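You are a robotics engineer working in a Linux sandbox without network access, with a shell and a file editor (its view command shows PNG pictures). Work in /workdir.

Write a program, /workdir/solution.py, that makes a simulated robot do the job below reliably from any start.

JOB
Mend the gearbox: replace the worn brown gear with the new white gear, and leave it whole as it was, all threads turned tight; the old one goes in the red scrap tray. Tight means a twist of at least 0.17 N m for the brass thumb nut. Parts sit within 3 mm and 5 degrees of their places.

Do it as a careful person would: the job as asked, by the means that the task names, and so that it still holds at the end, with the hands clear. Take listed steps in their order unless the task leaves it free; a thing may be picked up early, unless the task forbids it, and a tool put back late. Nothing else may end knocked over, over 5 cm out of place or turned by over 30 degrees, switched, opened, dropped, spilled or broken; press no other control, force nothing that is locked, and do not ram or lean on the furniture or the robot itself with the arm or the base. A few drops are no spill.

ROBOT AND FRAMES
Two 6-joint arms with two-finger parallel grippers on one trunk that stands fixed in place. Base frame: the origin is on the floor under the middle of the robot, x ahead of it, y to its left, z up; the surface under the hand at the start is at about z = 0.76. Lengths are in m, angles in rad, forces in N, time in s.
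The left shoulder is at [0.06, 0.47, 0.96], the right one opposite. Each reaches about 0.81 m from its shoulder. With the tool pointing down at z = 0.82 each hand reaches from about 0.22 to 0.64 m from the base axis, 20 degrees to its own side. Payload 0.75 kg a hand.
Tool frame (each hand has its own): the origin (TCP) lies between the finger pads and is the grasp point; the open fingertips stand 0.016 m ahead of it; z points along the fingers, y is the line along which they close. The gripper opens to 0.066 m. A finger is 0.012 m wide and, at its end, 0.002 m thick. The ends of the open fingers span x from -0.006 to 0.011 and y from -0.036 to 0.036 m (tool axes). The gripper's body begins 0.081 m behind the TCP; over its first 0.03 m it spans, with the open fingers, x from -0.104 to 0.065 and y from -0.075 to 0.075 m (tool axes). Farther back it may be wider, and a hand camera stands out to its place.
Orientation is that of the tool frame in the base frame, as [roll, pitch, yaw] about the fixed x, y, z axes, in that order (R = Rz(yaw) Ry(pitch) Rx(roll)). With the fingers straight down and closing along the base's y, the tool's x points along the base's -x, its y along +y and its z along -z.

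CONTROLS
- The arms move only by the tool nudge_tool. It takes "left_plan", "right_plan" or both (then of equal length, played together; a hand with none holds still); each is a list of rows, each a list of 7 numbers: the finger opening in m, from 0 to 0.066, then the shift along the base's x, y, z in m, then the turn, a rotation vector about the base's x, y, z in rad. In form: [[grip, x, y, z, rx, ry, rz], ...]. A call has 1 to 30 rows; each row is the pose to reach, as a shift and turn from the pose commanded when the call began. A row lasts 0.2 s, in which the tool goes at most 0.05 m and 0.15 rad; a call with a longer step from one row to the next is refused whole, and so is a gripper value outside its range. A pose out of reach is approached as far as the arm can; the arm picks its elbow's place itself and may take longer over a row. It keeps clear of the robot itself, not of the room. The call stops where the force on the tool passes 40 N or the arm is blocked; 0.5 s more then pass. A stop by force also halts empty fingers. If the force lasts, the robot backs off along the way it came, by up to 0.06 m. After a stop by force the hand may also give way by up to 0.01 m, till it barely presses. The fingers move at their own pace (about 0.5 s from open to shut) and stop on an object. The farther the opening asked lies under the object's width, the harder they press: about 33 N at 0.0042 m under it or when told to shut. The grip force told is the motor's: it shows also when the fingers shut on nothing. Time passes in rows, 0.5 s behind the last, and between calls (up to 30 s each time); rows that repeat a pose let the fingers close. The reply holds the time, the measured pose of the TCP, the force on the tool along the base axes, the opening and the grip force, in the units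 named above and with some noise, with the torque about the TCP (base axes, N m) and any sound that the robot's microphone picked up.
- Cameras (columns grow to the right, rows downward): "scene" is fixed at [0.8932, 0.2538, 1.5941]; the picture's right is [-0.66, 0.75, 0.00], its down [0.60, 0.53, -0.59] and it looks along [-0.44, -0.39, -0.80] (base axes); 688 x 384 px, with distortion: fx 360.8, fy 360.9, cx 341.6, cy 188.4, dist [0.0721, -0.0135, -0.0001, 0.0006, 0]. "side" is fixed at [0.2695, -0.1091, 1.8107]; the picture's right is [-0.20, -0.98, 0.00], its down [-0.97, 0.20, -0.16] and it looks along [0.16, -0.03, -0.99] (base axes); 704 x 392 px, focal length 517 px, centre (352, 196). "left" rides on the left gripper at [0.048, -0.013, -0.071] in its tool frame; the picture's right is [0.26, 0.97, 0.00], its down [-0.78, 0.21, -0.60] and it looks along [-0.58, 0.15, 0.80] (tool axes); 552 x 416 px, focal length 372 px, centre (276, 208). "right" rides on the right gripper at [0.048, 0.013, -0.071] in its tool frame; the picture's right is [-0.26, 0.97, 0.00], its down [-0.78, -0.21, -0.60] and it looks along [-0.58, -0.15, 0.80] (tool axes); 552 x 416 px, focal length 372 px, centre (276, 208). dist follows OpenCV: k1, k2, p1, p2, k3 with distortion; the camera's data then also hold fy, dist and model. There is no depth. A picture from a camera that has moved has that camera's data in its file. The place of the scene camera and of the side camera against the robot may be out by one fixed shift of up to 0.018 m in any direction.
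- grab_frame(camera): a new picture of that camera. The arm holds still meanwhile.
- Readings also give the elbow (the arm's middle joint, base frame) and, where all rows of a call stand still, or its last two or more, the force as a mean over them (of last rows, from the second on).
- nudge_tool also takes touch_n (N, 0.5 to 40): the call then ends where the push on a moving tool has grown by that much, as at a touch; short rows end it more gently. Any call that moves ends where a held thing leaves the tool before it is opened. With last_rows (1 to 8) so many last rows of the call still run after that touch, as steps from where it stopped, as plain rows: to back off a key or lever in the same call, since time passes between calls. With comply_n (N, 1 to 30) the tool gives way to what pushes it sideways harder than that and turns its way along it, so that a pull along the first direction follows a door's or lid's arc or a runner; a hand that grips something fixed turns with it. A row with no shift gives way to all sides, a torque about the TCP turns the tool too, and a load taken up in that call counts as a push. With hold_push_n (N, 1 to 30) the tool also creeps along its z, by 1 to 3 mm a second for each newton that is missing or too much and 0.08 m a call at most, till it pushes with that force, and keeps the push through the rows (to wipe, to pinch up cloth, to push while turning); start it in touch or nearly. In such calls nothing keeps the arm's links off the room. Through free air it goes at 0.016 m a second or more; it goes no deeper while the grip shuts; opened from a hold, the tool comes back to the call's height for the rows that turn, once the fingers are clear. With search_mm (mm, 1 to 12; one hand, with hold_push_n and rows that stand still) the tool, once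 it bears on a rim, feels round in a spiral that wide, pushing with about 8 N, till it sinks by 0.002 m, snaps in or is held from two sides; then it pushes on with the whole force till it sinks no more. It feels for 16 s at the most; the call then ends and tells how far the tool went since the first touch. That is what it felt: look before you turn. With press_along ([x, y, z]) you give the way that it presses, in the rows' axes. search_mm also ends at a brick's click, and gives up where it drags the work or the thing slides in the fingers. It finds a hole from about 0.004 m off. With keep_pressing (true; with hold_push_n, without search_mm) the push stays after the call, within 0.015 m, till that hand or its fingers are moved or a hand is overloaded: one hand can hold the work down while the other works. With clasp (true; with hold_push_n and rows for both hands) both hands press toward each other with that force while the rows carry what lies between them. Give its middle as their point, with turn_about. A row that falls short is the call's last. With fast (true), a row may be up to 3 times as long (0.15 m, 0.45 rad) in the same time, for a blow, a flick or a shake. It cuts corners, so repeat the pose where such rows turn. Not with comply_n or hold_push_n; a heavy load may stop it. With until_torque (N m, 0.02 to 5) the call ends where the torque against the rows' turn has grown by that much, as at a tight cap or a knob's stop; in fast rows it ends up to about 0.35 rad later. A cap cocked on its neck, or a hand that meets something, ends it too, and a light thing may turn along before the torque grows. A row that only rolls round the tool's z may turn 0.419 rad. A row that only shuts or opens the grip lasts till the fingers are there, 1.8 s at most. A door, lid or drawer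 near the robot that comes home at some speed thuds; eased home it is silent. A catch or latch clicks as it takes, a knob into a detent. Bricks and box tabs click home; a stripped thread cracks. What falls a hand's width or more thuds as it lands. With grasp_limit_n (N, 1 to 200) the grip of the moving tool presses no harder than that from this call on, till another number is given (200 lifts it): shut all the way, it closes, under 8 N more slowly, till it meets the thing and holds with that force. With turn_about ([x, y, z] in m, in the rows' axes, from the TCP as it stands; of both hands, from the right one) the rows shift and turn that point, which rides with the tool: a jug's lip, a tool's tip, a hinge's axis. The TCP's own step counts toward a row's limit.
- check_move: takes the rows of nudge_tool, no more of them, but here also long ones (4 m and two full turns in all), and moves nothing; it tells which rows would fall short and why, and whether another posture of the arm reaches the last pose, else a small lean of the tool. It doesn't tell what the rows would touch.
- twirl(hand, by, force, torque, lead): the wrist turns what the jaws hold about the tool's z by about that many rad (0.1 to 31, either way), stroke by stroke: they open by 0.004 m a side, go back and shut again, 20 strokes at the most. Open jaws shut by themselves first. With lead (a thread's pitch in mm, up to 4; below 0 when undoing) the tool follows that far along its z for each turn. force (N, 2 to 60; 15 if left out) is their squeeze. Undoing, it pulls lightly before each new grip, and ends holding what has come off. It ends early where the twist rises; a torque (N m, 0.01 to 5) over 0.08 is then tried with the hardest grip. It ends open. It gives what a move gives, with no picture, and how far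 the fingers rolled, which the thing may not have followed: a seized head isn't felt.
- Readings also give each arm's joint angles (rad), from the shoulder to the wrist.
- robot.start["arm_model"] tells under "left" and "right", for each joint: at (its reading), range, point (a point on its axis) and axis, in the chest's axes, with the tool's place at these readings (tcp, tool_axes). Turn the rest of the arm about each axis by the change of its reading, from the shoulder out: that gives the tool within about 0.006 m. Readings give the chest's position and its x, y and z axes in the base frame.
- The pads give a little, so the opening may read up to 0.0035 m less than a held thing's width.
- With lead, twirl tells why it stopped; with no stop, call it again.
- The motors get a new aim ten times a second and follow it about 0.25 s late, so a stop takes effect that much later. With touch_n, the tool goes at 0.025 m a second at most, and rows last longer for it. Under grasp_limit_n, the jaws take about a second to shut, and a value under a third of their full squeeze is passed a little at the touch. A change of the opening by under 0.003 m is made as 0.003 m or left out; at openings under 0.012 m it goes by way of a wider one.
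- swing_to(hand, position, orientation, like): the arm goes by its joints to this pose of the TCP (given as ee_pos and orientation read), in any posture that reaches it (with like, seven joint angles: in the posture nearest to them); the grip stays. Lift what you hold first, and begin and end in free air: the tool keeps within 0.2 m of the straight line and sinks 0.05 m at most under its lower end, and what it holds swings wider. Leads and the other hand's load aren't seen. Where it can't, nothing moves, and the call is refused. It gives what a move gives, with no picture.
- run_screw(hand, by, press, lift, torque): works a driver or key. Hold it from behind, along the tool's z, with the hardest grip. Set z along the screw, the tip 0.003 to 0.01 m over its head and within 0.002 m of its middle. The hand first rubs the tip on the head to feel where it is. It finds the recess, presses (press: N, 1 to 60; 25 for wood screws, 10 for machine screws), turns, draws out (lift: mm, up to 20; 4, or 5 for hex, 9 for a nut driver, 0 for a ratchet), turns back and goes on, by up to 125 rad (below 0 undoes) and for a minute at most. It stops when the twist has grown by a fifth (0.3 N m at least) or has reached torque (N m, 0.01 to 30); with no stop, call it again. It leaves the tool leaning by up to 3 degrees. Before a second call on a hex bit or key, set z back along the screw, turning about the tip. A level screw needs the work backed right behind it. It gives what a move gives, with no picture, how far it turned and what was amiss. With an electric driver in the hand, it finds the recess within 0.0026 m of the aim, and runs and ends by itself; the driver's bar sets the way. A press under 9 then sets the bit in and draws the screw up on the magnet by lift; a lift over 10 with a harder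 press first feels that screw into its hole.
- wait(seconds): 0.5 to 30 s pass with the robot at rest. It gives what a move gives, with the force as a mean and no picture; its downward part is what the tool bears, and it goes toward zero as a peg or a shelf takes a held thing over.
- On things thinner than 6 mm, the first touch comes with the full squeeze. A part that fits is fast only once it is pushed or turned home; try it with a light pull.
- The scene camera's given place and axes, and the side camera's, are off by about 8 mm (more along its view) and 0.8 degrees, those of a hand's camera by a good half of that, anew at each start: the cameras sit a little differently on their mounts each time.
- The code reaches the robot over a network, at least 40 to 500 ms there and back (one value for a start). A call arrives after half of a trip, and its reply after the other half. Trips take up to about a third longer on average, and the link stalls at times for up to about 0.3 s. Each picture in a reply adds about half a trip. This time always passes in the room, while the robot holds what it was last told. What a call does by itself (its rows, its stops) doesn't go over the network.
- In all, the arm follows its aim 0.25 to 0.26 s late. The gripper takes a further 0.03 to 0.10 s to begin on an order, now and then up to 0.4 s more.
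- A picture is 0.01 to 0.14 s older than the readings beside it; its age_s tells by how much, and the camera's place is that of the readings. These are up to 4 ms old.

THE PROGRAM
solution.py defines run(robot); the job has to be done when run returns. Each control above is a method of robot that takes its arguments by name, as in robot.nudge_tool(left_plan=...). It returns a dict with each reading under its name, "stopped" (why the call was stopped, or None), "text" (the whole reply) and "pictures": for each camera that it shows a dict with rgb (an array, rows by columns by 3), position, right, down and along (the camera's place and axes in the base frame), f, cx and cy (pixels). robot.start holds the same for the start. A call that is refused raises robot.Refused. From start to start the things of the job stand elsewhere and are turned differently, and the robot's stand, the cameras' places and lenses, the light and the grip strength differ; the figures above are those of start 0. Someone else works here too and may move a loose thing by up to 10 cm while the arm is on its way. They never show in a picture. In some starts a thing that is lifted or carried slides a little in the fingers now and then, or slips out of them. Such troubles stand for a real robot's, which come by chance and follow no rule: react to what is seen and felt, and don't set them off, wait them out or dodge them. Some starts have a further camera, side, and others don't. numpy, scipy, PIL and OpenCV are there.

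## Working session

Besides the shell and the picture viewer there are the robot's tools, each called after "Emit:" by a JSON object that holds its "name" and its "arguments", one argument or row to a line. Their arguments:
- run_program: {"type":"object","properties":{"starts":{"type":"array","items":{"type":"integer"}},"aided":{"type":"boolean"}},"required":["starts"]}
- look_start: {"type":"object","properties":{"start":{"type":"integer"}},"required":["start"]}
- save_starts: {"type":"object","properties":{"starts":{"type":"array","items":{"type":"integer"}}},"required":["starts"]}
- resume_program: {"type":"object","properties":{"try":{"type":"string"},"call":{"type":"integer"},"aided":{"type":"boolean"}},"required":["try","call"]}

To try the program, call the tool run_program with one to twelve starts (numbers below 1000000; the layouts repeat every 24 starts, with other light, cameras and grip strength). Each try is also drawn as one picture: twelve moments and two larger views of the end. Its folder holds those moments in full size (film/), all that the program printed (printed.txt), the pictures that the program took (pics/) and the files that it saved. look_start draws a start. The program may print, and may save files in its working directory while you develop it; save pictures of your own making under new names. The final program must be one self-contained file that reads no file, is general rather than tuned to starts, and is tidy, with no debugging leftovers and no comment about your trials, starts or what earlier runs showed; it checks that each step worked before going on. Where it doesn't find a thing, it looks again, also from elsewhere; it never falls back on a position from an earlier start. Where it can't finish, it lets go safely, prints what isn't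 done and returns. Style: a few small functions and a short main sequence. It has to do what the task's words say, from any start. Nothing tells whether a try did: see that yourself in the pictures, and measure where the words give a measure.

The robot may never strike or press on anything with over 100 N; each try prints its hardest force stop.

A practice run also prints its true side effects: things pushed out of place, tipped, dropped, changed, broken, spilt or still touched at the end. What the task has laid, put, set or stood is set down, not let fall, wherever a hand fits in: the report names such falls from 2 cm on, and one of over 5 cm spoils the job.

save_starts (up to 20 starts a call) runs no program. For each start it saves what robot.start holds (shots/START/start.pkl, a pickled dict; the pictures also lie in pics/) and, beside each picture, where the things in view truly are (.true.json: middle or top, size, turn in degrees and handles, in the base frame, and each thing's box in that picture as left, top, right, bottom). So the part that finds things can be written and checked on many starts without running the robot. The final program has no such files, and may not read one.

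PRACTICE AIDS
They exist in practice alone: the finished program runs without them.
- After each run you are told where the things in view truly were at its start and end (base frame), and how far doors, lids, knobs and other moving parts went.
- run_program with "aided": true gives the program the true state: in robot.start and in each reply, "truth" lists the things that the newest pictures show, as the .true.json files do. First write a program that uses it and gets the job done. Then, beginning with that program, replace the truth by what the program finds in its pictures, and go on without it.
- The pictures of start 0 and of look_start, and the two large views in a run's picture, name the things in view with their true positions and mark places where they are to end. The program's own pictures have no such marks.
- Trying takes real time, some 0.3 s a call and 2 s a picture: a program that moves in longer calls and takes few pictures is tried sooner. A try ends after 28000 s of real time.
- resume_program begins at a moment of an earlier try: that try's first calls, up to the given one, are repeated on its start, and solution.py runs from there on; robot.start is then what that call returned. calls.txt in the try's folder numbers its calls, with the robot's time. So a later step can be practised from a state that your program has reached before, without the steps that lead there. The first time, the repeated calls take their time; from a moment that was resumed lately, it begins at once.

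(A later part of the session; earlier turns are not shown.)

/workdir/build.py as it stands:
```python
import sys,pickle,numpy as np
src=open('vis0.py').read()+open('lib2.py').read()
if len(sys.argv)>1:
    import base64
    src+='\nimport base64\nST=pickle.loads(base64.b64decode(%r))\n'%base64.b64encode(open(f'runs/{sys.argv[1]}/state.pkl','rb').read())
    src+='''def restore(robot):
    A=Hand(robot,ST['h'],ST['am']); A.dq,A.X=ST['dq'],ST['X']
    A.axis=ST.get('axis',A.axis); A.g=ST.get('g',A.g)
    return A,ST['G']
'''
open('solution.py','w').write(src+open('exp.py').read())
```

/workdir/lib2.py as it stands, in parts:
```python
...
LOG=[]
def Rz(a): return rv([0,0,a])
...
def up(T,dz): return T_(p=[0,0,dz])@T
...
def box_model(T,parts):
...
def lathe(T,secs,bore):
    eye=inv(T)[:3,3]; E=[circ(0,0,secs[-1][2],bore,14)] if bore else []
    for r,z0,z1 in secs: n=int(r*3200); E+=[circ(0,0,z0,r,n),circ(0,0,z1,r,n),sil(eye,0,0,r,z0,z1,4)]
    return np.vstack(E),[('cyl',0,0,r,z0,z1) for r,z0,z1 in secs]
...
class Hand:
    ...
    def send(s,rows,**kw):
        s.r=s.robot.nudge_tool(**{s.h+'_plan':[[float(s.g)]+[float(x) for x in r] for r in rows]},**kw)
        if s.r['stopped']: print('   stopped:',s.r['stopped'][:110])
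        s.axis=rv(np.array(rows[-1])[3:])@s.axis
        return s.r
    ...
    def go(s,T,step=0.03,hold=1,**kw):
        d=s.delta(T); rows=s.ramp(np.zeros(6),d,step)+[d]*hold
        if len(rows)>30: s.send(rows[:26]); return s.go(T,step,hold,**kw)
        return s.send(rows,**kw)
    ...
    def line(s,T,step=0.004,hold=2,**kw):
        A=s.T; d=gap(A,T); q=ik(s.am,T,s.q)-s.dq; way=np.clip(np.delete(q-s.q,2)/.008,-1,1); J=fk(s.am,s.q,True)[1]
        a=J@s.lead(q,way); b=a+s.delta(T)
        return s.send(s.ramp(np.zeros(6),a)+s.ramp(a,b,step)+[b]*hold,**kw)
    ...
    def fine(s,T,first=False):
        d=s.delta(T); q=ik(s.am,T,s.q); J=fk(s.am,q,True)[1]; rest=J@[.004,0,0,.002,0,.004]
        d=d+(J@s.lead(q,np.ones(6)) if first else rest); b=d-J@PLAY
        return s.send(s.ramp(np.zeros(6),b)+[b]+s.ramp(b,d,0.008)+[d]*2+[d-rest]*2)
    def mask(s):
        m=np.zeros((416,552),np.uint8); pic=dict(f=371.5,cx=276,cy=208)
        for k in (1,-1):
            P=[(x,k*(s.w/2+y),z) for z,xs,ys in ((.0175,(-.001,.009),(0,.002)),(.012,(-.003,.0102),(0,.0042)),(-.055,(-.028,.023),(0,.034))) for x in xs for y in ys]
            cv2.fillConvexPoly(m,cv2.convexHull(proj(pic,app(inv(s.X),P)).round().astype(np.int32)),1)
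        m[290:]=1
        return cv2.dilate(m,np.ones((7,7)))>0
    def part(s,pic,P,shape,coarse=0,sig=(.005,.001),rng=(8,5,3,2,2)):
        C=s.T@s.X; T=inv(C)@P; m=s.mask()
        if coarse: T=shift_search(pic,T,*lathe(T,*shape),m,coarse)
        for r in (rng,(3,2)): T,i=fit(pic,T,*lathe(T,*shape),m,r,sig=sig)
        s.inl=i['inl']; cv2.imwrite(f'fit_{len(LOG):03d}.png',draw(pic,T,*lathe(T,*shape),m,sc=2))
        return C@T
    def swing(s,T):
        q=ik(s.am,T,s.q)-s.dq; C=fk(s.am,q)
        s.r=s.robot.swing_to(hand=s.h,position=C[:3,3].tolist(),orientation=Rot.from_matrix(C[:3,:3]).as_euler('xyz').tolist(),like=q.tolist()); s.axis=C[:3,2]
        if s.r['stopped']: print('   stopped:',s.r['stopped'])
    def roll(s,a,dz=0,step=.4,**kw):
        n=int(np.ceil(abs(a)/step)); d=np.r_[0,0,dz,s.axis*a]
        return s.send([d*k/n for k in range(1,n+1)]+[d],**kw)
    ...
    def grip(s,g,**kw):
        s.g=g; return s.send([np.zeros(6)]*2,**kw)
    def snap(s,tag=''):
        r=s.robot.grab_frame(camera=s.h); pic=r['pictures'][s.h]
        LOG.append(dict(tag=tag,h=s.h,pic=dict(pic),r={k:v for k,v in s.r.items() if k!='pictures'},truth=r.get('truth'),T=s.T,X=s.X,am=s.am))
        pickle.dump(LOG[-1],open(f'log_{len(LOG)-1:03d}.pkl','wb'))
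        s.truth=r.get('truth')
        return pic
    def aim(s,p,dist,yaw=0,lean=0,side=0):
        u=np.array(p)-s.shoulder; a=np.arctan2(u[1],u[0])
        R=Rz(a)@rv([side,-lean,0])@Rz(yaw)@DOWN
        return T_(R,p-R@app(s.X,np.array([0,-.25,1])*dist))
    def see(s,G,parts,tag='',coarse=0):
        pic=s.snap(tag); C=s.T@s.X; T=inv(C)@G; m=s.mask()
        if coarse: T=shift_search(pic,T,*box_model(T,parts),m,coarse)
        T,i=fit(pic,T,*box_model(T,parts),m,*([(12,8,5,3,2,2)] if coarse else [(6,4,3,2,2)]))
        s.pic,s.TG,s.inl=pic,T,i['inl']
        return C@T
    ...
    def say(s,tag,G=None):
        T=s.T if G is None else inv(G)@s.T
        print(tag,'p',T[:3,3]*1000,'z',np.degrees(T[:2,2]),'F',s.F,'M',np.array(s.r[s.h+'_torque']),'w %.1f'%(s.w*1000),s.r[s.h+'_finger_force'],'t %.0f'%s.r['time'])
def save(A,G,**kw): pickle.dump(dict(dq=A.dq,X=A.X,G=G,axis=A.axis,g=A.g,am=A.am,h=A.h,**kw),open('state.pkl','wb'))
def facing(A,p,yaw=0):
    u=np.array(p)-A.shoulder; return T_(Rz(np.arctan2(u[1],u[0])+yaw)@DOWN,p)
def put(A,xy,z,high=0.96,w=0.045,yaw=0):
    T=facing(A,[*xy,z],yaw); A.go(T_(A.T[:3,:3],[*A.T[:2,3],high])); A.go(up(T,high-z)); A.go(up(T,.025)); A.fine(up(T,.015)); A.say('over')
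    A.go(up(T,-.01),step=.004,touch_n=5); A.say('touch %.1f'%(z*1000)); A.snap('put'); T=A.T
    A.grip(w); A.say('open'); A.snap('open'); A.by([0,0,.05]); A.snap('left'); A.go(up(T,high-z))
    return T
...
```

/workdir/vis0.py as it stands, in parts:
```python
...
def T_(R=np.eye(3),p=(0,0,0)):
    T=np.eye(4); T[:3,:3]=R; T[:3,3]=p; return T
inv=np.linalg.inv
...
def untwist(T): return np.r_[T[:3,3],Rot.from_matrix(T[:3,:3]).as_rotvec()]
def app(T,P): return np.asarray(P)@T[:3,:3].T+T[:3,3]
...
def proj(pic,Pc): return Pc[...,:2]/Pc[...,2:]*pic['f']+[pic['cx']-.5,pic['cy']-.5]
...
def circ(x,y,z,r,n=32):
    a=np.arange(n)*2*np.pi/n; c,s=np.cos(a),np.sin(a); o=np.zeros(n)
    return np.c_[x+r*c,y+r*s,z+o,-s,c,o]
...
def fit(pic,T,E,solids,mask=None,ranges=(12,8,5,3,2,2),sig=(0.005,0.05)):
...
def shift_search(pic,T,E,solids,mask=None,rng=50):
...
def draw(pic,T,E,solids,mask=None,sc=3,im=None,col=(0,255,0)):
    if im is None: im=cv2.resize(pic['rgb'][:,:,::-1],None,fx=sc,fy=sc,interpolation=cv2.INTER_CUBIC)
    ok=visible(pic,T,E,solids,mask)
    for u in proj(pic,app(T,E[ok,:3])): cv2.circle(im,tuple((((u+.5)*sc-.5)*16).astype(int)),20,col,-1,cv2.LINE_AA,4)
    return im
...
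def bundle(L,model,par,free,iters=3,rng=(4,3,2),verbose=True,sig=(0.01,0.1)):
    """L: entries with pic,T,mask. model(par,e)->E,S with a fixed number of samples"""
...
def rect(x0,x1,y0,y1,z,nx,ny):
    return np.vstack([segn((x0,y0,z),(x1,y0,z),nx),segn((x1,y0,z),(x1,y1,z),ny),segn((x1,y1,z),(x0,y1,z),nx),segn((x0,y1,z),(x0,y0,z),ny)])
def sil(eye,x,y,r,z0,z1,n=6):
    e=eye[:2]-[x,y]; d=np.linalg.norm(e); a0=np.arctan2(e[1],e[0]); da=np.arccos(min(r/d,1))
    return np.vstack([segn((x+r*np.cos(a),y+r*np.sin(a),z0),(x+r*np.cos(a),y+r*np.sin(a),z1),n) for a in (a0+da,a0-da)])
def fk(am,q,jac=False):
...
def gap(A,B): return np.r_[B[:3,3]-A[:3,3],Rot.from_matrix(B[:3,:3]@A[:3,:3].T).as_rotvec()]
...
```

View /workdir/v/a.png

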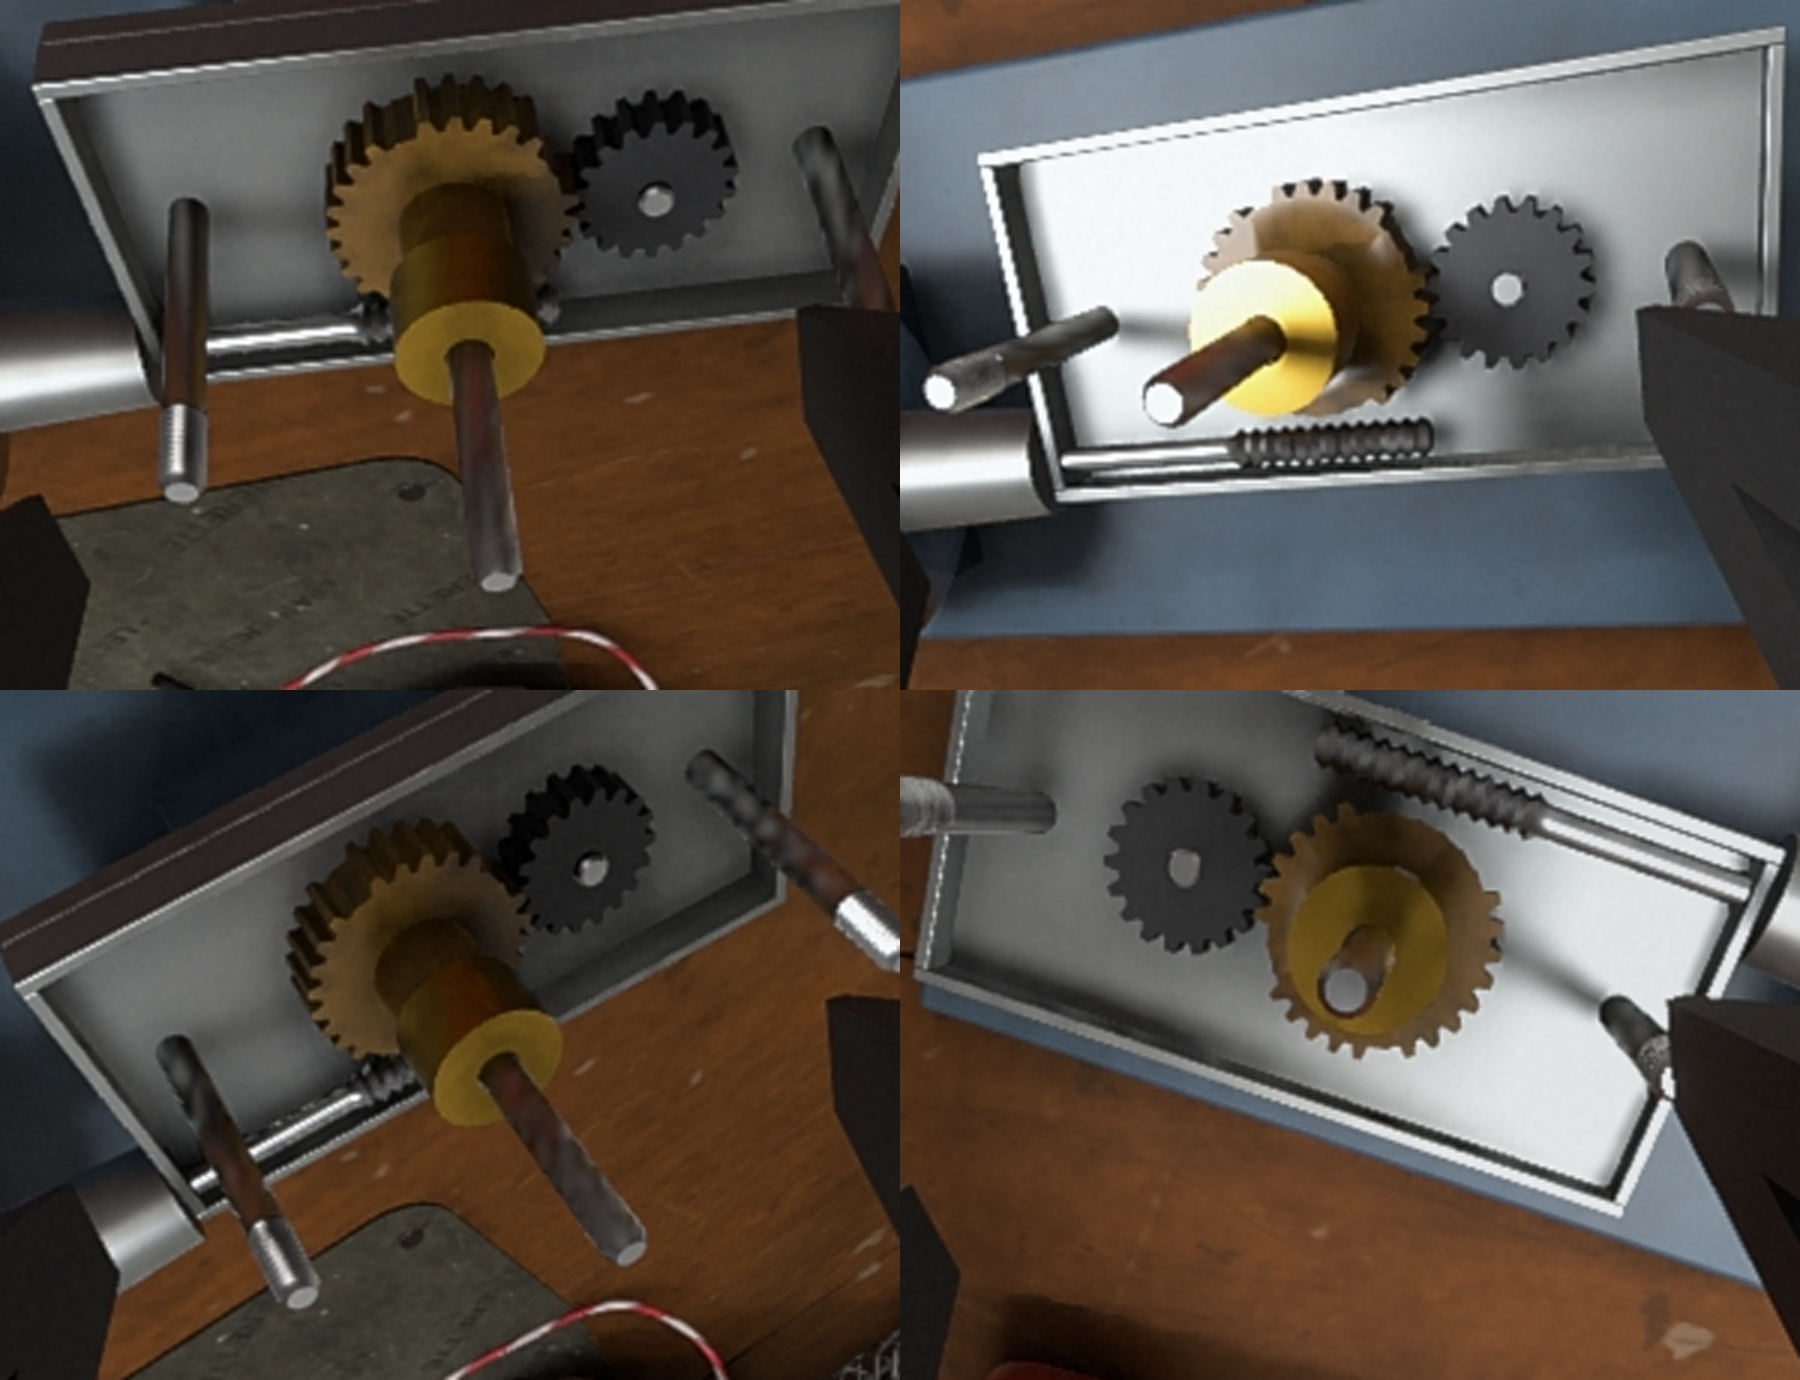

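```bash
cd /workdir; cat > /tmp/b1.py <<'EOF'
import sys; sys.path.insert(0,'/workdir')
exec(open('/workdir/vis0.py').read()+open('/workdir/lib2.py').read())
import glob
st=pickle.load(open('runs/016_start2/state.pkl','rb')); G=st['G']
L=[pickle.load(open(f,'rb')) for f in sorted(glob.glob('runs/016_start2/log_*.pkl'))]; L=[e for e in L if e['tag']=='inside']
par=dict(a=.0576,b=.02805,wall=.002,rim=-.030,fl=-.0385,sx=.046,sr=.003,sz=.013,sc=.0022,kx=.008,kr=.003,kz=.03,kc=.002,cr=.01,c0=-.017,c1=-.005,hr=.008,g1=-.029,gr=.0165,px=-.0205,pr=.011,pz=-.030,ppr=.002,ppz=-.028)
def model(p,e):
    g=type('g',(),p); eye=inv(e['T'])[:3,3]
    E=[rect(-.0754,.186,-.0443,.0758,-.079,60,30),rect(-g.a,g.a,-g.b,g.b,g.rim,50,25),rect(-g.a+g.wall,g.a-g.wall,-g.b+g.wall,g.b-g.wall,g.rim,50,25),rect(-g.a,g.a,-g.b,g.b,-.042,30,15)]
    for s in(1,-1): E+=[sil(eye,s*g.sx,0,g.sr,-.036,.011,16),circ(s*g.sx,0,g.sz,g.sc,10),circ(s*g.sx,0,g.fl,g.sr,10)]
    E+=[sil(eye,g.kx,0,g.kr,-.003,.026,14),circ(g.kx,0,g.kz,g.kc,10),circ(g.kx,0,g.c1,g.cr,30),circ(g.kx,0,g.c0,g.cr,30),sil(eye,g.kx,0,g.cr,-.016,-.006,4),sil(eye,g.kx,0,g.hr,-.028,-.018,4),circ(g.kx,0,g.g1,g.hr,20),circ(g.px,0,g.ppz,g.ppr,10)]
    S=[('box',(-.0576,-.028,-.042),(.0576,.028,-.039)),('box',(0.09,-0.03,-0.08),(0.2,0.06,0.03)),('cyl',.008,0,.003,-.04,.028),('cyl',.008,0,.01,-.017,-.005),('cyl',.008,0,.008,-.03,-.017),('cyl',.008,0,.0175,-.038,-.0295)]
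    S+=[('box',(-.0576,s*.027-.001,-.042),(.0576,s*.027+.001,-.030)) for s in(1,-1)]+[('box',(s*.0566-.001,-.028,-.042),(s*.0566+.001,.028,-.030)) for s in(1,-1)]+[('cyl',s*.046,0,.003,-.04,.012) for s in(1,-1)]
    return np.vstack(E),S
for e in L:
    H=Hand.__new__(Hand); H.h='right'; H.r=e['r']; H.X=e['X']; e['mask']=H.mask()
    e['T']=inv(e['T']@e['X'])@G; E,S=model(par,e); T=shift_search(e['pic'],e['T'],E,S,e['mask'],15); e['T'],_=fit(e['pic'],T,E,S,e['mask'],(5,4,3),sig=(.002,.005))
bundle(L,model,par,[k for k in par if k not in('sx','gr','pr','pz')],6)
for e in L: print(untwist(inv(G)@pickle.loads(pickle.dumps(e['T']))[:0+4]*0+inv(G)@(fk(e['am'],np.array(e['r']['right_joint angles'])+st['dq'])@e['X']@e['T']))*1000,e['inl'])
cv2.imwrite('v/a.png',np.vstack([np.hstack([draw(L[k]['pic'],L[k]['T'],*model(par,L[k]),L[k]['mask'])[:690,330:1230] for k in row]) for row in ((2,4),(5,0))]))
EOF
python /tmp/b1.py
```

```text
0.817 {'a': 57.48, 'b': 27.98, 'wall': 1.95, 'rim': -30.09, 'fl': -37.82, 'sr': 2.9, 'sz': 12.7, 'sc': 2.12, 'kx': 7.97, 'kr': 2.98, 'kz': 30.17, 'kc': 2.0, 'cr': 9.97, 'c0': -16.8, 'c1': -4.77, 'hr': 8.02, 'g1': -28.63, 'px': -20.95, 'ppr': 2.13, 'ppz': -28.44}
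0.853 {'a': 57.43, 'b': 27.96, 'wall': 1.94, 'rim': -30.1, 'fl': -37.53, 'sr': 2.87, 'sz': 12.46, 'sc': 2.04, 'kx': 7.93, 'kr': 2.98, 'kz': 30.28, 'kc': 2.0, 'cr': 9.97, 'c0': -16.63, 'c1': -4.65, 'hr': 8.03, 'g1': -28.45, 'px': -21.21, 'ppr': 2.24, 'ppz': -28.71}
0.872 {'a': 57.41, 'b': 27.95, 'wall': 1.94, 'rim': -30.09, 'fl': -37.46, 'sr': 2.86, 'sz': 12.39, 'sc': 2.01, 'kx': 7.9, 'kr': 2.98, 'kz': 30.31, 'kc': 2.0, 'cr': 9.96, 'c0': -16.58, 'c1': -4.6, 'hr': 8.02, 'g1': -28.38, 'px': -21.28, 'ppr': 2.29, 'ppz': -28.89}
0.879 {'a': 57.4, 'b': 27.94, 'wall': 1.94, 'rim': -30.22, 'fl': -37.63, 'sr': 2.85, 'sz': 12.22, 'sc': 2.0, 'kx': 7.88, 'kr': 2.98, 'kz': 30.12, 'kc': 1.99, 'cr': 9.96, 'c0': -16.73, 'c1': -4.76, 'hr': 7.96, 'g1': -28.64, 'px': -21.33, 'ppr': 2.3, 'ppz': -29.17}
0.882 {'a': 57.4, 'b': 27.94, 'wall': 1.94, 'rim': -30.21, 'fl': -37.62, 'sr': 2.84, 'sz': 12.23, 'sc': 2.0, 'kx': 7.88, 'kr': 2.98, 'kz': 30.12, 'kc': 1.98, 'cr': 9.96, 'c0': -16.71, 'c1': -4.75, 'hr': 7.92, 'g1': -28.67, 'px': -21.32, 'ppr': 2.31, 'ppz': -29.13}
0.884 {'a': 57.41, 'b': 27.94, 'wall': 1.94, 'rim': -30.28, 'fl': -37.71, 'sr': 2.84, 'sz': 12.12, 'sc': 2.0, 'kx': 7.88, 'kr': 2.98, 'kz': 30.01, 'kc': 1.98, 'cr': 9.95, 'c0': -16.81, 'c1': -4.85, 'hr': 7.88, 'g1': -28.83, 'px': -21.33, 'ppr': 2.3, 'ppz': -29.23}
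[-1.   -1.41  0.93 -5.27 -6.02 -0.68] 0.9305301645338209
[ 0.03 -0.16  0.61  0.39 -8.46 -2.19] 0.8212765957446808
[-0.31 -0.5  -0.05 -5.23 -7.27 -1.69] 0.9129411764705883
[-0.31  0.04  1.22 -6.31 -9.88 -3.51] 0.8368794326241135
[-1.35 -0.17  0.59 -7.42 -7.73 -1.03] 0.9209039548022598
[-0.8  -0.53  0.89 -1.38 -6.33 -0.7 ] 0.9234135667396062
[-0.24  0.96  0.82 -3.07 -9.7  -3.63] 0.8171557562076749
[-0.31  0.81  0.59 -8.43 -6.97 -3.39] 0.8974358974358975
[-0.7   1.55  1.16 -3.35 -2.39 -5.09] 0.8918918918918919
```

View /workdir/v/a.png

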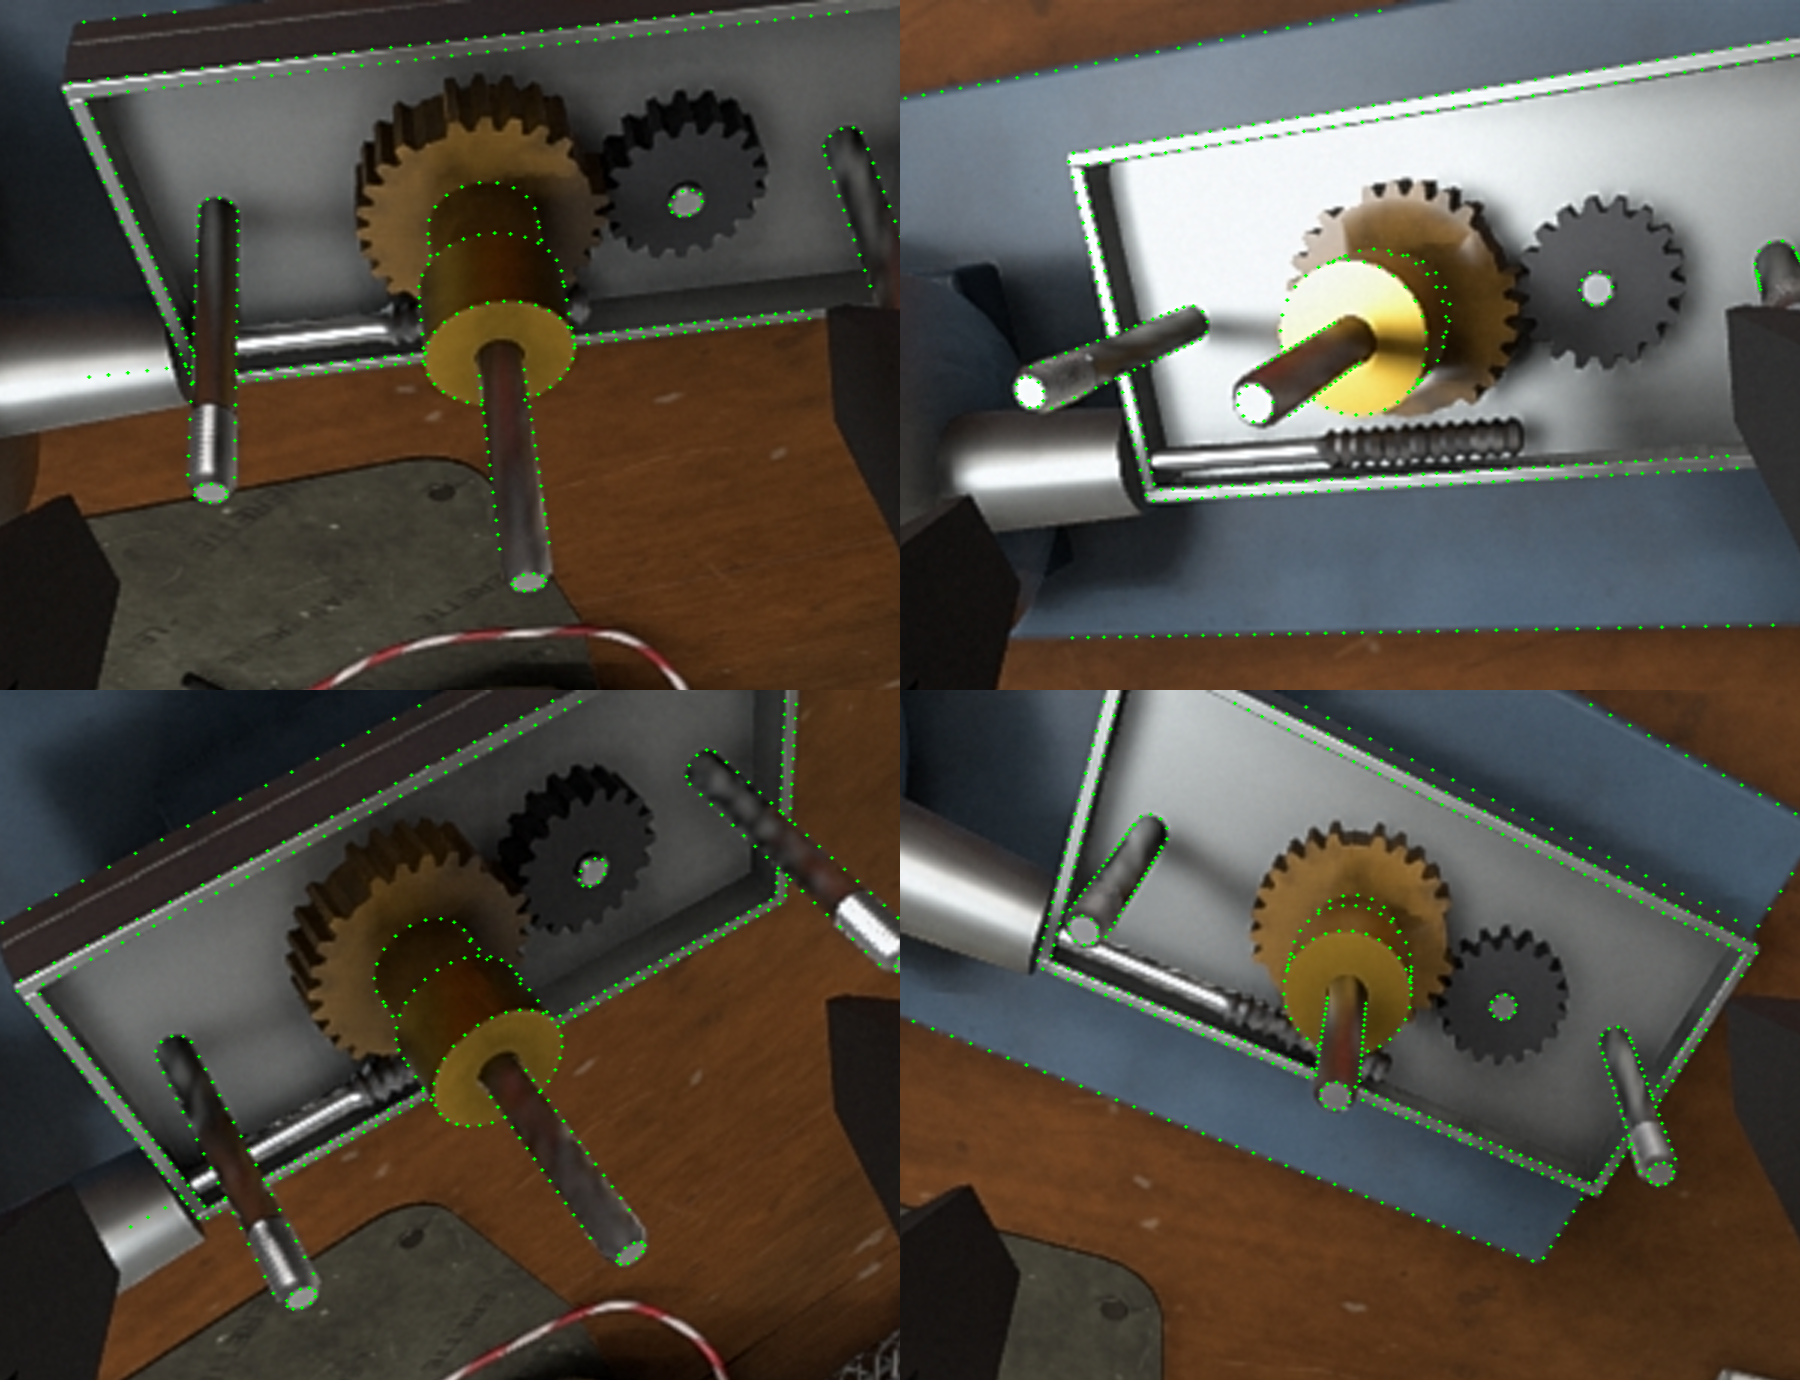

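```bash
cd /workdir; python - <<'EOF'
s=open('lib2.py').read()
s=s.replace("""    for s in(1,-1):
        if ('nut',s) in parts""","""    else:
        E+=[rect(-.0575,.0575,-.028,.028,-.030,50,25),rect(-.0555,.0555,-.026,.026,-.030,50,25),rect(-a,a,-b,b,-.042,30,15),circ(-.0213,0,-.029,.0023,8)]
        S+=[('box',(-a,-b,-.042),(a,b,-.038))]+[('box',(-a,s*.027-.001,-.042),(a,s*.027+.001,-.030)) for s in(1,-1)]+[('box',(s*.0566-.001,-b,-.042),(s*.0566+.001,b,-.030)) for s in(1,-1)]
    for x,r,top,on in ((.008,.003,.03,'knob'),(.046,.00285,.012,('nut',1)),(-.046,.00285,.012,('nut',-1))):
        if on not in parts: E+=[sil(eye,x,0,r,-.037,top-.002,24),circ(x,0,top,.002,10)]; S+=[('cyl',x,0,r,-.04,top-.001)]
    if 'gear' in parts: S+=[('cyl',.008,0,.008,-.03,-.017),('cyl',.008,0,.0175,-.038,-.029)]
    if 'collar' in parts: S+=[('cyl',.008,0,.01,-.017,-.005)]
    for s in(1,-1):
        if ('nut',s) in parts""")
s=s.replace("""        pic=s.snap(tag); C=s.T@s.X; T=inv(C)@G; m=s.mask()
""","""        pic=s.snap(tag); C=s.T@s.X; T=inv(C)@G; m=s.mask()
        if held is not None:
            E=lathe(inv(s.X)@held[0],*held[1])[0]; k=np.zeros(m.shape,np.uint8); cv2.fillConvexPoly(k,cv2.convexHull(proj(pic,app(inv(s.X)@held[0],E[:,:3])).round().astype(np.int32)),1); m|=cv2.dilate(k,np.ones((9,9)))>0
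""").replace("tag='',coarse=0):","tag='',coarse=0,held=None,sig=(.005,.05)):").replace("[(6,4,3,2,2)]))\n        s.pic","[(6,4,3,2,2)]),sig=sig)\n        cv2.imwrite(f'see_{len(LOG):03d}.png',draw(pic,T,*box_model(T,parts),m,sc=2))\n        s.pic")
s+='''
COLLAR=([(.01,0,.012)],.0033)
GEAR=([(.017,0,.009),(.008,.009,.021)],.0033)
KNOB=([(.007,0,.012),(.01075,.0135,.025)],0)
def level(G): return T_(Rz(np.arctan2(G[1,0],G[0,0])),G[:3,3])
'''
open('lib2.py','w').write(s)
EOF
cat > exp.py <<'EOF'
def zs(A): return [(t['name'][:6],t['centre'][2],t['yaw'],t['tilt']) for t in A.truth if t['name'] in('clutch collar','worn brown gear')]
def run(robot):
    A,G=restore(robot); G=level(G); parts={'gear','collar'}
    A.g=.036; A.swing(A.aim(G[:3,3],.17)); G=level(A.see(G,parts,'',50))
    K=lambda z,dx=0:facing(A,app(G,[.008+dx,0,z]),.5)
    for shape,name,seat,zg,offs in ((COLLAR,'collar',-.017,.0185,(0,.001,.002,.003)),(GEAR,'gear',-.038,.0275,(0,0,0))):
        A.g=.036; A.go(K(.05)); A.fine(K(.03),True); G=level(A.see(G,parts,sig=(.005,.003))); A.say('hover',G)
        for j in range(4):
            A.fine(K(seat+zg),j==0); G=level(A.see(G,parts,sig=(.005,.003))); A.say('at',G); e=gap(A.T,K(seat+zg))
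            if np.linalg.norm(e[:2])<.001 and abs(e[2])<.0015: break
        A.grip(0); A.say('grip',G); parts.discard(name); H=inv(A.T)@G@T_(p=[.008,0,seat])
        for k,off in enumerate(offs):
            A.line(K(.04+zg)); A.say('lift',G)
            H=inv(A.T)@A.part(A.snap('held'),A.T@H,shape); print('held',H[:3,3]*1000,A.inl,zs(A))
            for j in range(5):
                T=K(.034,off)
                if name=='gear': T=facing(A,T[:3,3],.5+k*.075)
                T[:3,3]-=T[:3,:3]@H[:3,3]
                A.fine(T,j==0); G=level(A.see(G,parts,held=(H,shape),sig=(.005,.003))); e=app(inv(G)@A.T,H[:3,3])-[.008+off,0,.034]; print('  err',e*1000,round(A.inl,2))
                if np.linalg.norm(e[:2])<.0006: break
            bot=lambda:app(inv(G)@A.T,H[:3,3])*1000
            A.line(up(A.T,.021-bot()[2]/1000),step=.002); A.say('down',G); print('   bottom',bot())
            if bot()[2]>26:
                A.send([np.zeros(6)]*2,hold_push_n=5,search_mm=5); print(A.r['text'].split(chr(10))[-3:]); A.say('search',G); print('   bottom',bot())
            if name=='gear' or k==len(offs)-1:
                T=A.T; T[:3,3]=K(seat-.004)[:3,3]-T[:3,:3]@H[:3,3]
                A.line(T); A.say('seat',G); print('   bottom',bot()); A.snap('seat'); print(zs(A))
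                if bot()[2]>seat*1000+3:
                    for a in (.15,-.3,.15): A.roll(a,step=.05); A.say('wiggle',G)
                    A.snap('seat'); print(zs(A))
        if name=='collar': A.line(K(.04+zg)); put(A,(.33,-.60),.76+zg,.93)
    save(A,G)
EOF
python build.py 016_start2; tail -2 runs/016_start2/calls.txt
```

```text
275 462.8 s grab_frame
276 467.9 s nudge_tool
```

Emit:
{"name": "resume_program", "arguments": {
  "try": "016_start2",
  "call": 276,
  "aided": true
}}

```text
start 2: the program ran to its end; ended at 734 s after 126 calls; force stops 0; side effects: worn gear is still touched; picture: runs/017_start2/film.png
truly, at the start (base frame, m): motor on its service plate middle [0.488, -0.214, 0.818], turned -102.0 degrees; new white gear middle [0.37, 0.162, 0.779], turned 35.0 degrees; gearbox cover middle [0.487, -0.147, 0.831], turned -102.0 degrees; brass thumb nut middle [0.496, -0.102, 0.855], turned -102.0 degrees; brass thumb nut middle [0.477, -0.192, 0.855], turned -102.0 degrees; pull knob middle [0.485, -0.155, 0.877], turned -102.0 degrees; red scrap tray top [0.323, -0.223, 0.764], turned -98.0 degrees; red scrap tray middle [0.323, -0.223, 0.774], turned -98.0 degrees; service board middle [0.408, 0.227, 0.768], turned -84.0 degrees
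truly, at the end (base frame, m): motor on its service plate middle [0.494, -0.314, 0.818], turned -103.0 degrees; new white gear middle [0.37, 0.162, 0.779], turned 35.0 degrees; clutch collar middle [0.323, -0.604, 0.766], turned 177.0 degrees; gearbox cover middle [0.327, -0.069, 0.775], turned -102.0 degrees; brass thumb nut middle [0.323, -0.523, 0.769], turned 135.0 degrees; brass thumb nut middle [0.322, -0.442, 0.769], turned 161.0 degrees; pull knob middle [0.324, -0.361, 0.773], turned -107.0 degrees; worn brown gear middle [0.501, -0.24, 0.832], turned -29.0 degrees; red scrap tray top [0.323, -0.223, 0.764], turned -98.0 degrees; red scrap tray middle [0.323, -0.223, 0.774], turned -98.0 degrees; red motor lead middle [0.755, -0.297, 0.832]; taped splice middle [0.714, -0.407, 0.765], turned -90.0 degrees; fan head middle [0.819, -0.304, 0.861], turned to 0.1 degrees (shut 0.0, open 35.0); yellow swing lead middle [0.797, -0.427, 0.773]; upper loop-side guard clip middle [0.783, -0.174, 1.06], turned to 80.0 degrees (shut 0.0, open 80.0); leaflet middle [0.717, 0.079, 0.893], turned -94.0 degrees
truly, parts that move: test block lid turns from 0 (shut) to 100 (open) degrees: -0 at the start, -0 to -0 on the way, -0 at the end; upper loop-side guard clip turns from 0 (shut) to 80 (open) degrees: 80 at the start, 80 to 80 on the way, 80 at the end; fan head turns from 0 (shut) to 35 (open) degrees: 0.1 at the start, 0.1 to 0.1 on the way, 0.1 at the end; fan rotor turns from 0 (shut) to 360 (open) degrees: -0.1 at the start, -0.1 to -0.1 on the way, -0.1 at the end
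0.04 2.72 7.51] 0.62
  err [-0.96  3.45  6.45] 0.68
  err [-1.31  3.59  6.01] 0.75
down p [-0.88 10.74 63.83] z [-2.68  3.05] F [6.  3.2 1.6] M [-0.09  0.08  0.05] w 13.9 33.2 t 662
   bottom [-0.35 10.43 40.57]
   stopped: stopped in row 2 (right hand): it sank and bears again, or is held from two sides; the commanded pose is now t
['chest position: [-0.0002, 0.0, 0.96]', 'chest axes: [[1.0, 0.0, 0.0001], [0.0, 1.0, 0.0], [-0.0001, 0.0, 1.0]]', 'stopped in row 2 (right hand): it sank and bears again, or is held from two sides; the commanded pose is now the measured one']
search p [-14.06  12.01   2.73] z [-3.3   3.75] F [0.5 0.6 1.8] M [ 0.04 -0.06 -0.02] w 13.9 32.9 t 676
   bottom [-13.78  11.99 -20.54]
seat p [-8.58  7.22  3.42] z [-6.03  6.87] F [19.4 13.3  1.6] M [-0.01  0.06 -0.04] w 13.9 33.0 t 680
   bottom [ -9.4    8.49 -19.8 ]
[('worn b', 0.827, -98.0, 7)]
wiggle p [-7.26  9.56  3.67] z [-6.01  7.28] F [21.5 11.9  0.9] M [0.05 0.09 0.16] w 13.9 33.0 t 681
wiggle p [-9.27  5.4   3.25] z [-6.77  6.24] F [12.8  9.8  1.1] M [ 0.26 -0.33 -0.1 ] w 13.9 33.4 t 683
wiggle p [-8.44  6.9   3.36] z [-6.55  6.63] F [13.3  9.8  0.7] M [0.1  0.05 0.19] w 13.9 32.8 t 684
[('worn b', 0.827, -97.0, 7)]
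lift p [ 3.22 -4.92 60.31] z [ 0.69 -0.99] F [ 3.4  4.9 -7.4] M [ 0.27 -0.22  0.14] w 13.9 32.6 t 690
held [ 1.85 -0.54 22.12] 0.3333333333333333 [('worn b', 0.888, -82.0, 63)]
  err [ 0.87 -1.21 -2.84] 0.66
  err [ 2.04  0.94 -2.37] 0.7
  err [ 2.25 -0.87 -0.17] 0.63
  err [ 2.61  2.05 -0.54] 0.72
  err [ 2.08 -1.39 -1.98] 0.61
down p [ 6.72 -1.07 52.21] z [-0.12  0.23] F [ 1.3  1.5 14.4] M [-0.03  0.02 -0.13] w 13.9 33.3 t 707
   bottom [ 8.6  -0.89 30.09]
['the right tool went since the first touch: [-0.0016, 0.0028, -0.0006]', 'chest position: [-0.0002, 0.0, 0.96]', 'chest axes: [[1.0, 0.0, 0.0001], [0.0, 1.0, 0.0], [-0.0001, 0.0, 1.0]]']
search p [ 4.12 -3.15 51.81] z [0.64 0.04] F [-5.8 -7.8  8. ] M [ 0.03 -0.15  0.1 ] w 13.9 32.8 t 724
   bottom [ 6.29 -3.05 29.71]
seat p [0.86 0.88 0.38] z [-0.65  0.98] F [-2.1 -2.1 18.9] M [0.11 0.17 0.06] w 13.9 33.4 t 729
   bottom [  2.53   1.34 -21.75]
[('worn b', 0.832, -31.0, 88)]
wiggle p [-0.63 -0.02  0.28] z [-0.52  1.35] F [-7.7 -3.7 16.4] M [0.25 0.1  0.17] w 13.9 32.6 t 730
wiggle p [-0.84  4.75 -0.11] z [-2.    1.42] F [-2.1 -0.9 14.4] M [ 0.27 -0.09 -0.1 ] w 13.9 32.9 t 732
wiggle p [-1.28  3.65  0.02] z [-1.36  1.46] F [-0.9 -0.4 17.1] M [ 0.22 -0.07  0.23] w 13.9 32.6 t 734
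[('worn b', 0.832, -29.0, 89)]
```

```bash
cd /workdir; cut -c1-150 runs/017_start2/printed.txt | head -90
```

```text
hover p [10.26 -0.02 28.48] z [ 0.08 -0.19] F [-0.1 -1.3  2.6] M [0.05 0.   0.01] w 36.0 0.2 t 474
at p [10.76  0.53  0.78] z [0.18 0.07] F [0.4 0.2 1.5] M [ 0.03 -0.08  0.03] w 36.0 0.2 t 476
at p [ 7.57 -0.3   2.09] z [-0.07  0.23] F [-2.3 -0.2  1.5] M [ 0.04 -0.12  0.  ] w 36.0 0.0 t 479
grip p [ 8.33 -0.57  1.76] z [0.09 0.16] F [-2.5 -1.5  3.7] M [ 0.03 -0.12  0.02] w 17.4 32.8 t 481
lift p [ 4.36  2.78 60.68] z [-0.45  0.4 ] F [ 0.5  0.9 -5.9] M [-0.04 -0.11 -0.06] w 17.4 33.0 t 485
held [-0.53  0.01 18.55] 1.0 [('clutch', 0.894, -103.0, 0), ('worn b', 0.818, -107.0, 0)]
  err [ 2.71 -1.13 -3.26] 0.82
  err [-0.43 -0.3  -0.  ] 0.8
down p [ 8.58 -0.5  39.17] z [-0.28 -0.  ] F [0.9 0.8 3.5] M [-0.04  0.07 -0.06] w 17.4 33.5 t 494
   bottom [ 8.01 -0.3  20.62]
lift p [ 6.96  1.97 59.34] z [-0.15  0.06] F [ 0.5  0.6 -5.3] M [ 0.13 -0.04  0.05] w 17.4 33.1 t 496
held [-0.5   0.03 18.51] 0.9705882352941176 [('clutch', 0.893, -103.0, 0), ('worn b', 0.818, -107.0, 0)]
  err [ 1.54 -1.42 -2.64] 0.85
  err [-0.43 -0.46  0.5 ] 0.82
  err [ 0.41  0.68 -0.45] 0.77
  err [-0.09 -1.18  0.64] 0.82
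  err [ 0.33  0.67 -0.46] 0.78
down p [ 9.61  0.53 48.64] z [-0.24  0.77] F [ 1.9  0.4 14.6] M [-0.04  0.14 -0.01] w 17.4 33.7 t 514
   bottom [ 9.07  0.95 30.13]
   stopped: stopped in row 2 (right hand): it sank and bears again, or is held from two sides; the commanded pose is now t
['chest position: [-0.0002, 0.0, 0.96]', 'chest axes: [[1.0, 0.0, 0.0001], [0.0, 1.0, 0.0], [-0.0001, 0.0, 1.0]]', 'stopped in row 2 (right hand): it 
search p [ 8.66 -0.12  1.47] z [-0.32  0.52] F [0.8 1.  0.8] M [ 0.03 -0.09 -0.03] w 17.4 32.7 t 518
   bottom [  8.09   0.23 -17.03]
lift p [ 5.67  2.87 60.1 ] z [-0.22  0.5 ] F [-0.1  0.  -5.8] M [ 0.07 -0.07  0.02] w 17.4 33.0 t 522
held [-0.51  0.02 18.52] 1.0 [('clutch', 0.894, -103.0, 0), ('worn b', 0.818, -107.0, 0)]
  err [ 1.23 -1.74 -2.49] 0.83
  err [-0.36 -0.31 -0.12] 0.77
down p [ 8.68 -0.57 39.67] z [-0.21  0.51] F [2.6 1.8 4.8] M [-0.01  0.08  0.13] w 17.4 33.1 t 531
   bottom [ 8.13 -0.22 21.15]
lift p [ 6.2   1.62 61.07] z [ 0.06 -0.17] F [-2.1  0.  -4.4] M [ 0.   -0.1   0.04] w 17.4 33.3 t 533
held [-0.54  0.   18.57] 1.0 [('clutch', 0.895, -103.0, 0), ('worn b', 0.818, -107.0, 0)]
  err [ 3.25 -1.07 -1.66] 0.83
  err [-0.63  0.08  1.41] 0.79
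  err [-0.01  0.3  -0.05] 0.77
down p [11.21  0.77 48.59] z [-0.42  0.6 ] F [ 1.5  1.8 15.3] M [-0.03  0.16  0.03] w 17.4 32.6 t 545
   bottom [10.58  1.18 30.02]
   stopped: stopped in row 2 (right hand): it sank and bears again, or is held from two sides; the commanded pose is now t
['chest position: [-0.0002, 0.0, 0.96]', 'chest axes: [[1.0, 0.0, 0.0001], [0.0, 1.0, 0.0], [-0.0001, 0.0, 1.0]]', 'stopped in row 2 (right hand): it 
search p [ 8.13 -0.2   1.64] z [0.12 0.24] F [-1.2  0.   2.1] M [ 0.01 -0.09 -0.05] w 17.4 33.2 t 557
   bottom [  7.68   0.1  -16.94]
seat p [8.06 0.13 1.66] z [0.01 0.28] F [0.4 0.3 3.3] M [-0.12  0.18  0.  ] w 17.4 32.1 t 559
   bottom [  7.57   0.44 -16.91]
[('clutch', 0.835, -103.0, 0), ('worn b', 0.818, -107.0, 0)]
over p [ 329.06 -601.17  793.24] z [-0.12  0.03] F [ 1.  -1.8  1.9] M [-0.05 -0.05  0.05] w 17.4 33.4 t 572
   stopped: stopped in row 7 (right hand): the force on the tool changed by as much as was asked; the commanded pose now l
touch 778.5 p [ 329.5  -601.16  776.98] z [-0.09  0.11] F [-2.3  2.1  0.6] M [-0.13 -0.12 -0.08] w 17.4 33.0 t 574
open p [ 329.79 -601.36  776.99] z [0.01 0.06] F [ 1.7 -0.6  0. ] M [ 0.1   0.08 -0.05] w 45.5 0.1 t 576
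hover p [ 6.64 -1.63 31.46] z [-0.11  0.3 ] F [1.6 0.5 3. ] M [ 0.01 -0.05 -0.03] w 35.4 0.1 t 585
at p [  9.9    0.67 -11.41] z [-0.09 -0.04] F [ 2.  -0.8  2.7] M [-0.06  0.11  0.03] w 35.4 0.0 t 588
at p [  8.3  -1.2 -10.9] z [0.34 0.01] F [-1.5 -0.1  2.6] M [ 0.09 -0.06  0.1 ] w 35.4 0.0 t 591
at p [  7.63   0.46 -10.63] z [0.04 0.01] F [2.2 0.3 3.1] M [-0.03  0.12  0.02] w 35.4 0.0 t 594
grip p [  7.88   0.21 -10.74] z [ 0.14 -0.03] F [-1.5 -0.7  2.4] M [ 0.07 -0.16  0.01] w 13.9 32.6 t 595
lift p [ 5.49  3.11 67.59] z [-0.06 -0.  ] F [ 0.3  0.3 -6. ] M [ 0.09 -0.05 -0.04] w 13.9 32.5 t 600
held [ 1.98  0.86 23.86] 0.4084507042253521 [('worn b', 0.897, -107.0, 0)]
  err [ 2.26 -0.35 -0.54] 0.79
  err [ 0.12  0.35 -0.5 ] 0.8
down p [ 4.59  4.43 57.52] z [-0.49  0.93] F [ 5.5  2.4 12.7] M [-0.14  0.23  0.02] w 13.9 32.7 t 609
   bottom [ 5.86  3.24 33.62]
['the right tool went since the first touch: [-0.005, -0.0017, -0.0561]', 'chest position: [-0.0001, -0.0001, 0.96]', 'chest axes: [[1.0, 0.0, 0.0], [
search p [ 7.81 -0.36  1.57] z [-0.03  1.41] F [ 3.  -2.7  4.6] M [-0.04  0.17  0.08] w 13.9 32.9 t 631
   bottom [  9.26  -1.37 -22.32]
seat p [  7.9    0.19 -10.4 ] z [-0.26  1.27] F [-4.4 -4.2 13.8] M [-0.11  0.29  0.07] w 13.9 32.6 t 633
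   bottom [  9.24  -0.89 -34.3 ]
[('worn b', 0.819, -105.0, 1)]
wiggle p [  7.71   0.23 -10.73] z [0.01 1.43] F [-13.   -8.5  10.9] M [ 0.29 -0.03  0.17] w 13.9 32.9 t 635
wiggle p [  7.64   0.15 -10.9 ] z [-0.64  0.89] F [-4.5 -2.4 14.2] M [-0.24  0.36 -0.18] w 13.9 33.2 t 637
wiggle p [  7.73   0.37 -10.91] z [-0.46  1.24] F [-3.  -4.4 13.9] M [-0.13  0.37  0.2 ] w 13.9 33.1 t 638
[('worn b', 0.818, -104.0, 0)]
lift p [-3.38 14.54 85.38] z [-2.41  2.87] F [-1.  -0.3 -5.5] M [ 0.09 -0.06 -0.17] w 13.9 33.1 t 644
held [ 2.02  0.96 23.16] 0.5 [('worn b', 0.915, -104.0, 2)]
  err [ 1.45 -4.51  6.28] 0.36
  err [1.7  1.75 8.26] 0.46
  err [0.04 2.72 7.51] 0.62
  err [-0.96  3.45  6.45] 0.68
  err [-1.31  3.59  6.01] 0.75
down p [-0.88 10.74 63.83] z [-2.68  3.05] F [6.  3.2 1.6] M [-0.09  0.08  0.05] w 13.9 33.2 t 662
   bottom [-0.35 10.43 40.57]
   stopped: stopped in row 2 (right hand): it sank and bears again, or is held from two sides; the commanded pose is now t
['chest position: [-0.0002, 0.0, 0.96]', 'chest axes: [[1.0, 0.0, 0.0001], [0.0, 1.0, 0.0], [-0.0001, 0.0, 1.0]]', 'stopped in row 2 (right hand): it 
search p [-14.06  12.01   2.73] z [-3.3   3.75] F [0.5 0.6 1.8] M [ 0.04 -0.06 -0.02] w 13.9 32.9 t 676
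   bottom [-13.78  11.99 -20.54]
seat p [-8.58  7.22  3.42] z [-6.03  6.87] F [19.4 13.3  1.6] M [-0.01  0.06 -0.04] w 13.9 33.0 t 680
   bottom [ -9.4    8.49 -19.8 ]
[('worn b', 0.827, -98.0, 7)]
wiggle p [-7.26  9.56  3.67] z [-6.01  7.28] F [21.5 11.9  0.9] M [0.05 0.09 0.16] w 13.9 33.0 t 681
wiggle p [-9.27  5.4   3.25] z [-6.77  6.24] F [12.8  9.8  1.1] M [ 0.26 -0.33 -0.1 ] w 13.9 33.4 t 683
wiggle p [-8.44  6.9   3.36] z [-6.55  6.63] F [13.3  9.8  0.7] M [0.1  0.05 0.19] w 13.9 32.8 t 684
[('worn b', 0.827, -97.0, 7)]
lift p [ 3.22 -4.92 60.31] z [ 0.69 -0.99] F [ 3.4  4.9 -7.4] M [ 0.27 -0.22  0.14] w 13.9 32.6 t 690
held [ 1.85 -0.54 22.12] 0.3333333333333333 [('worn b', 0.888, -82.0, 63)]
```

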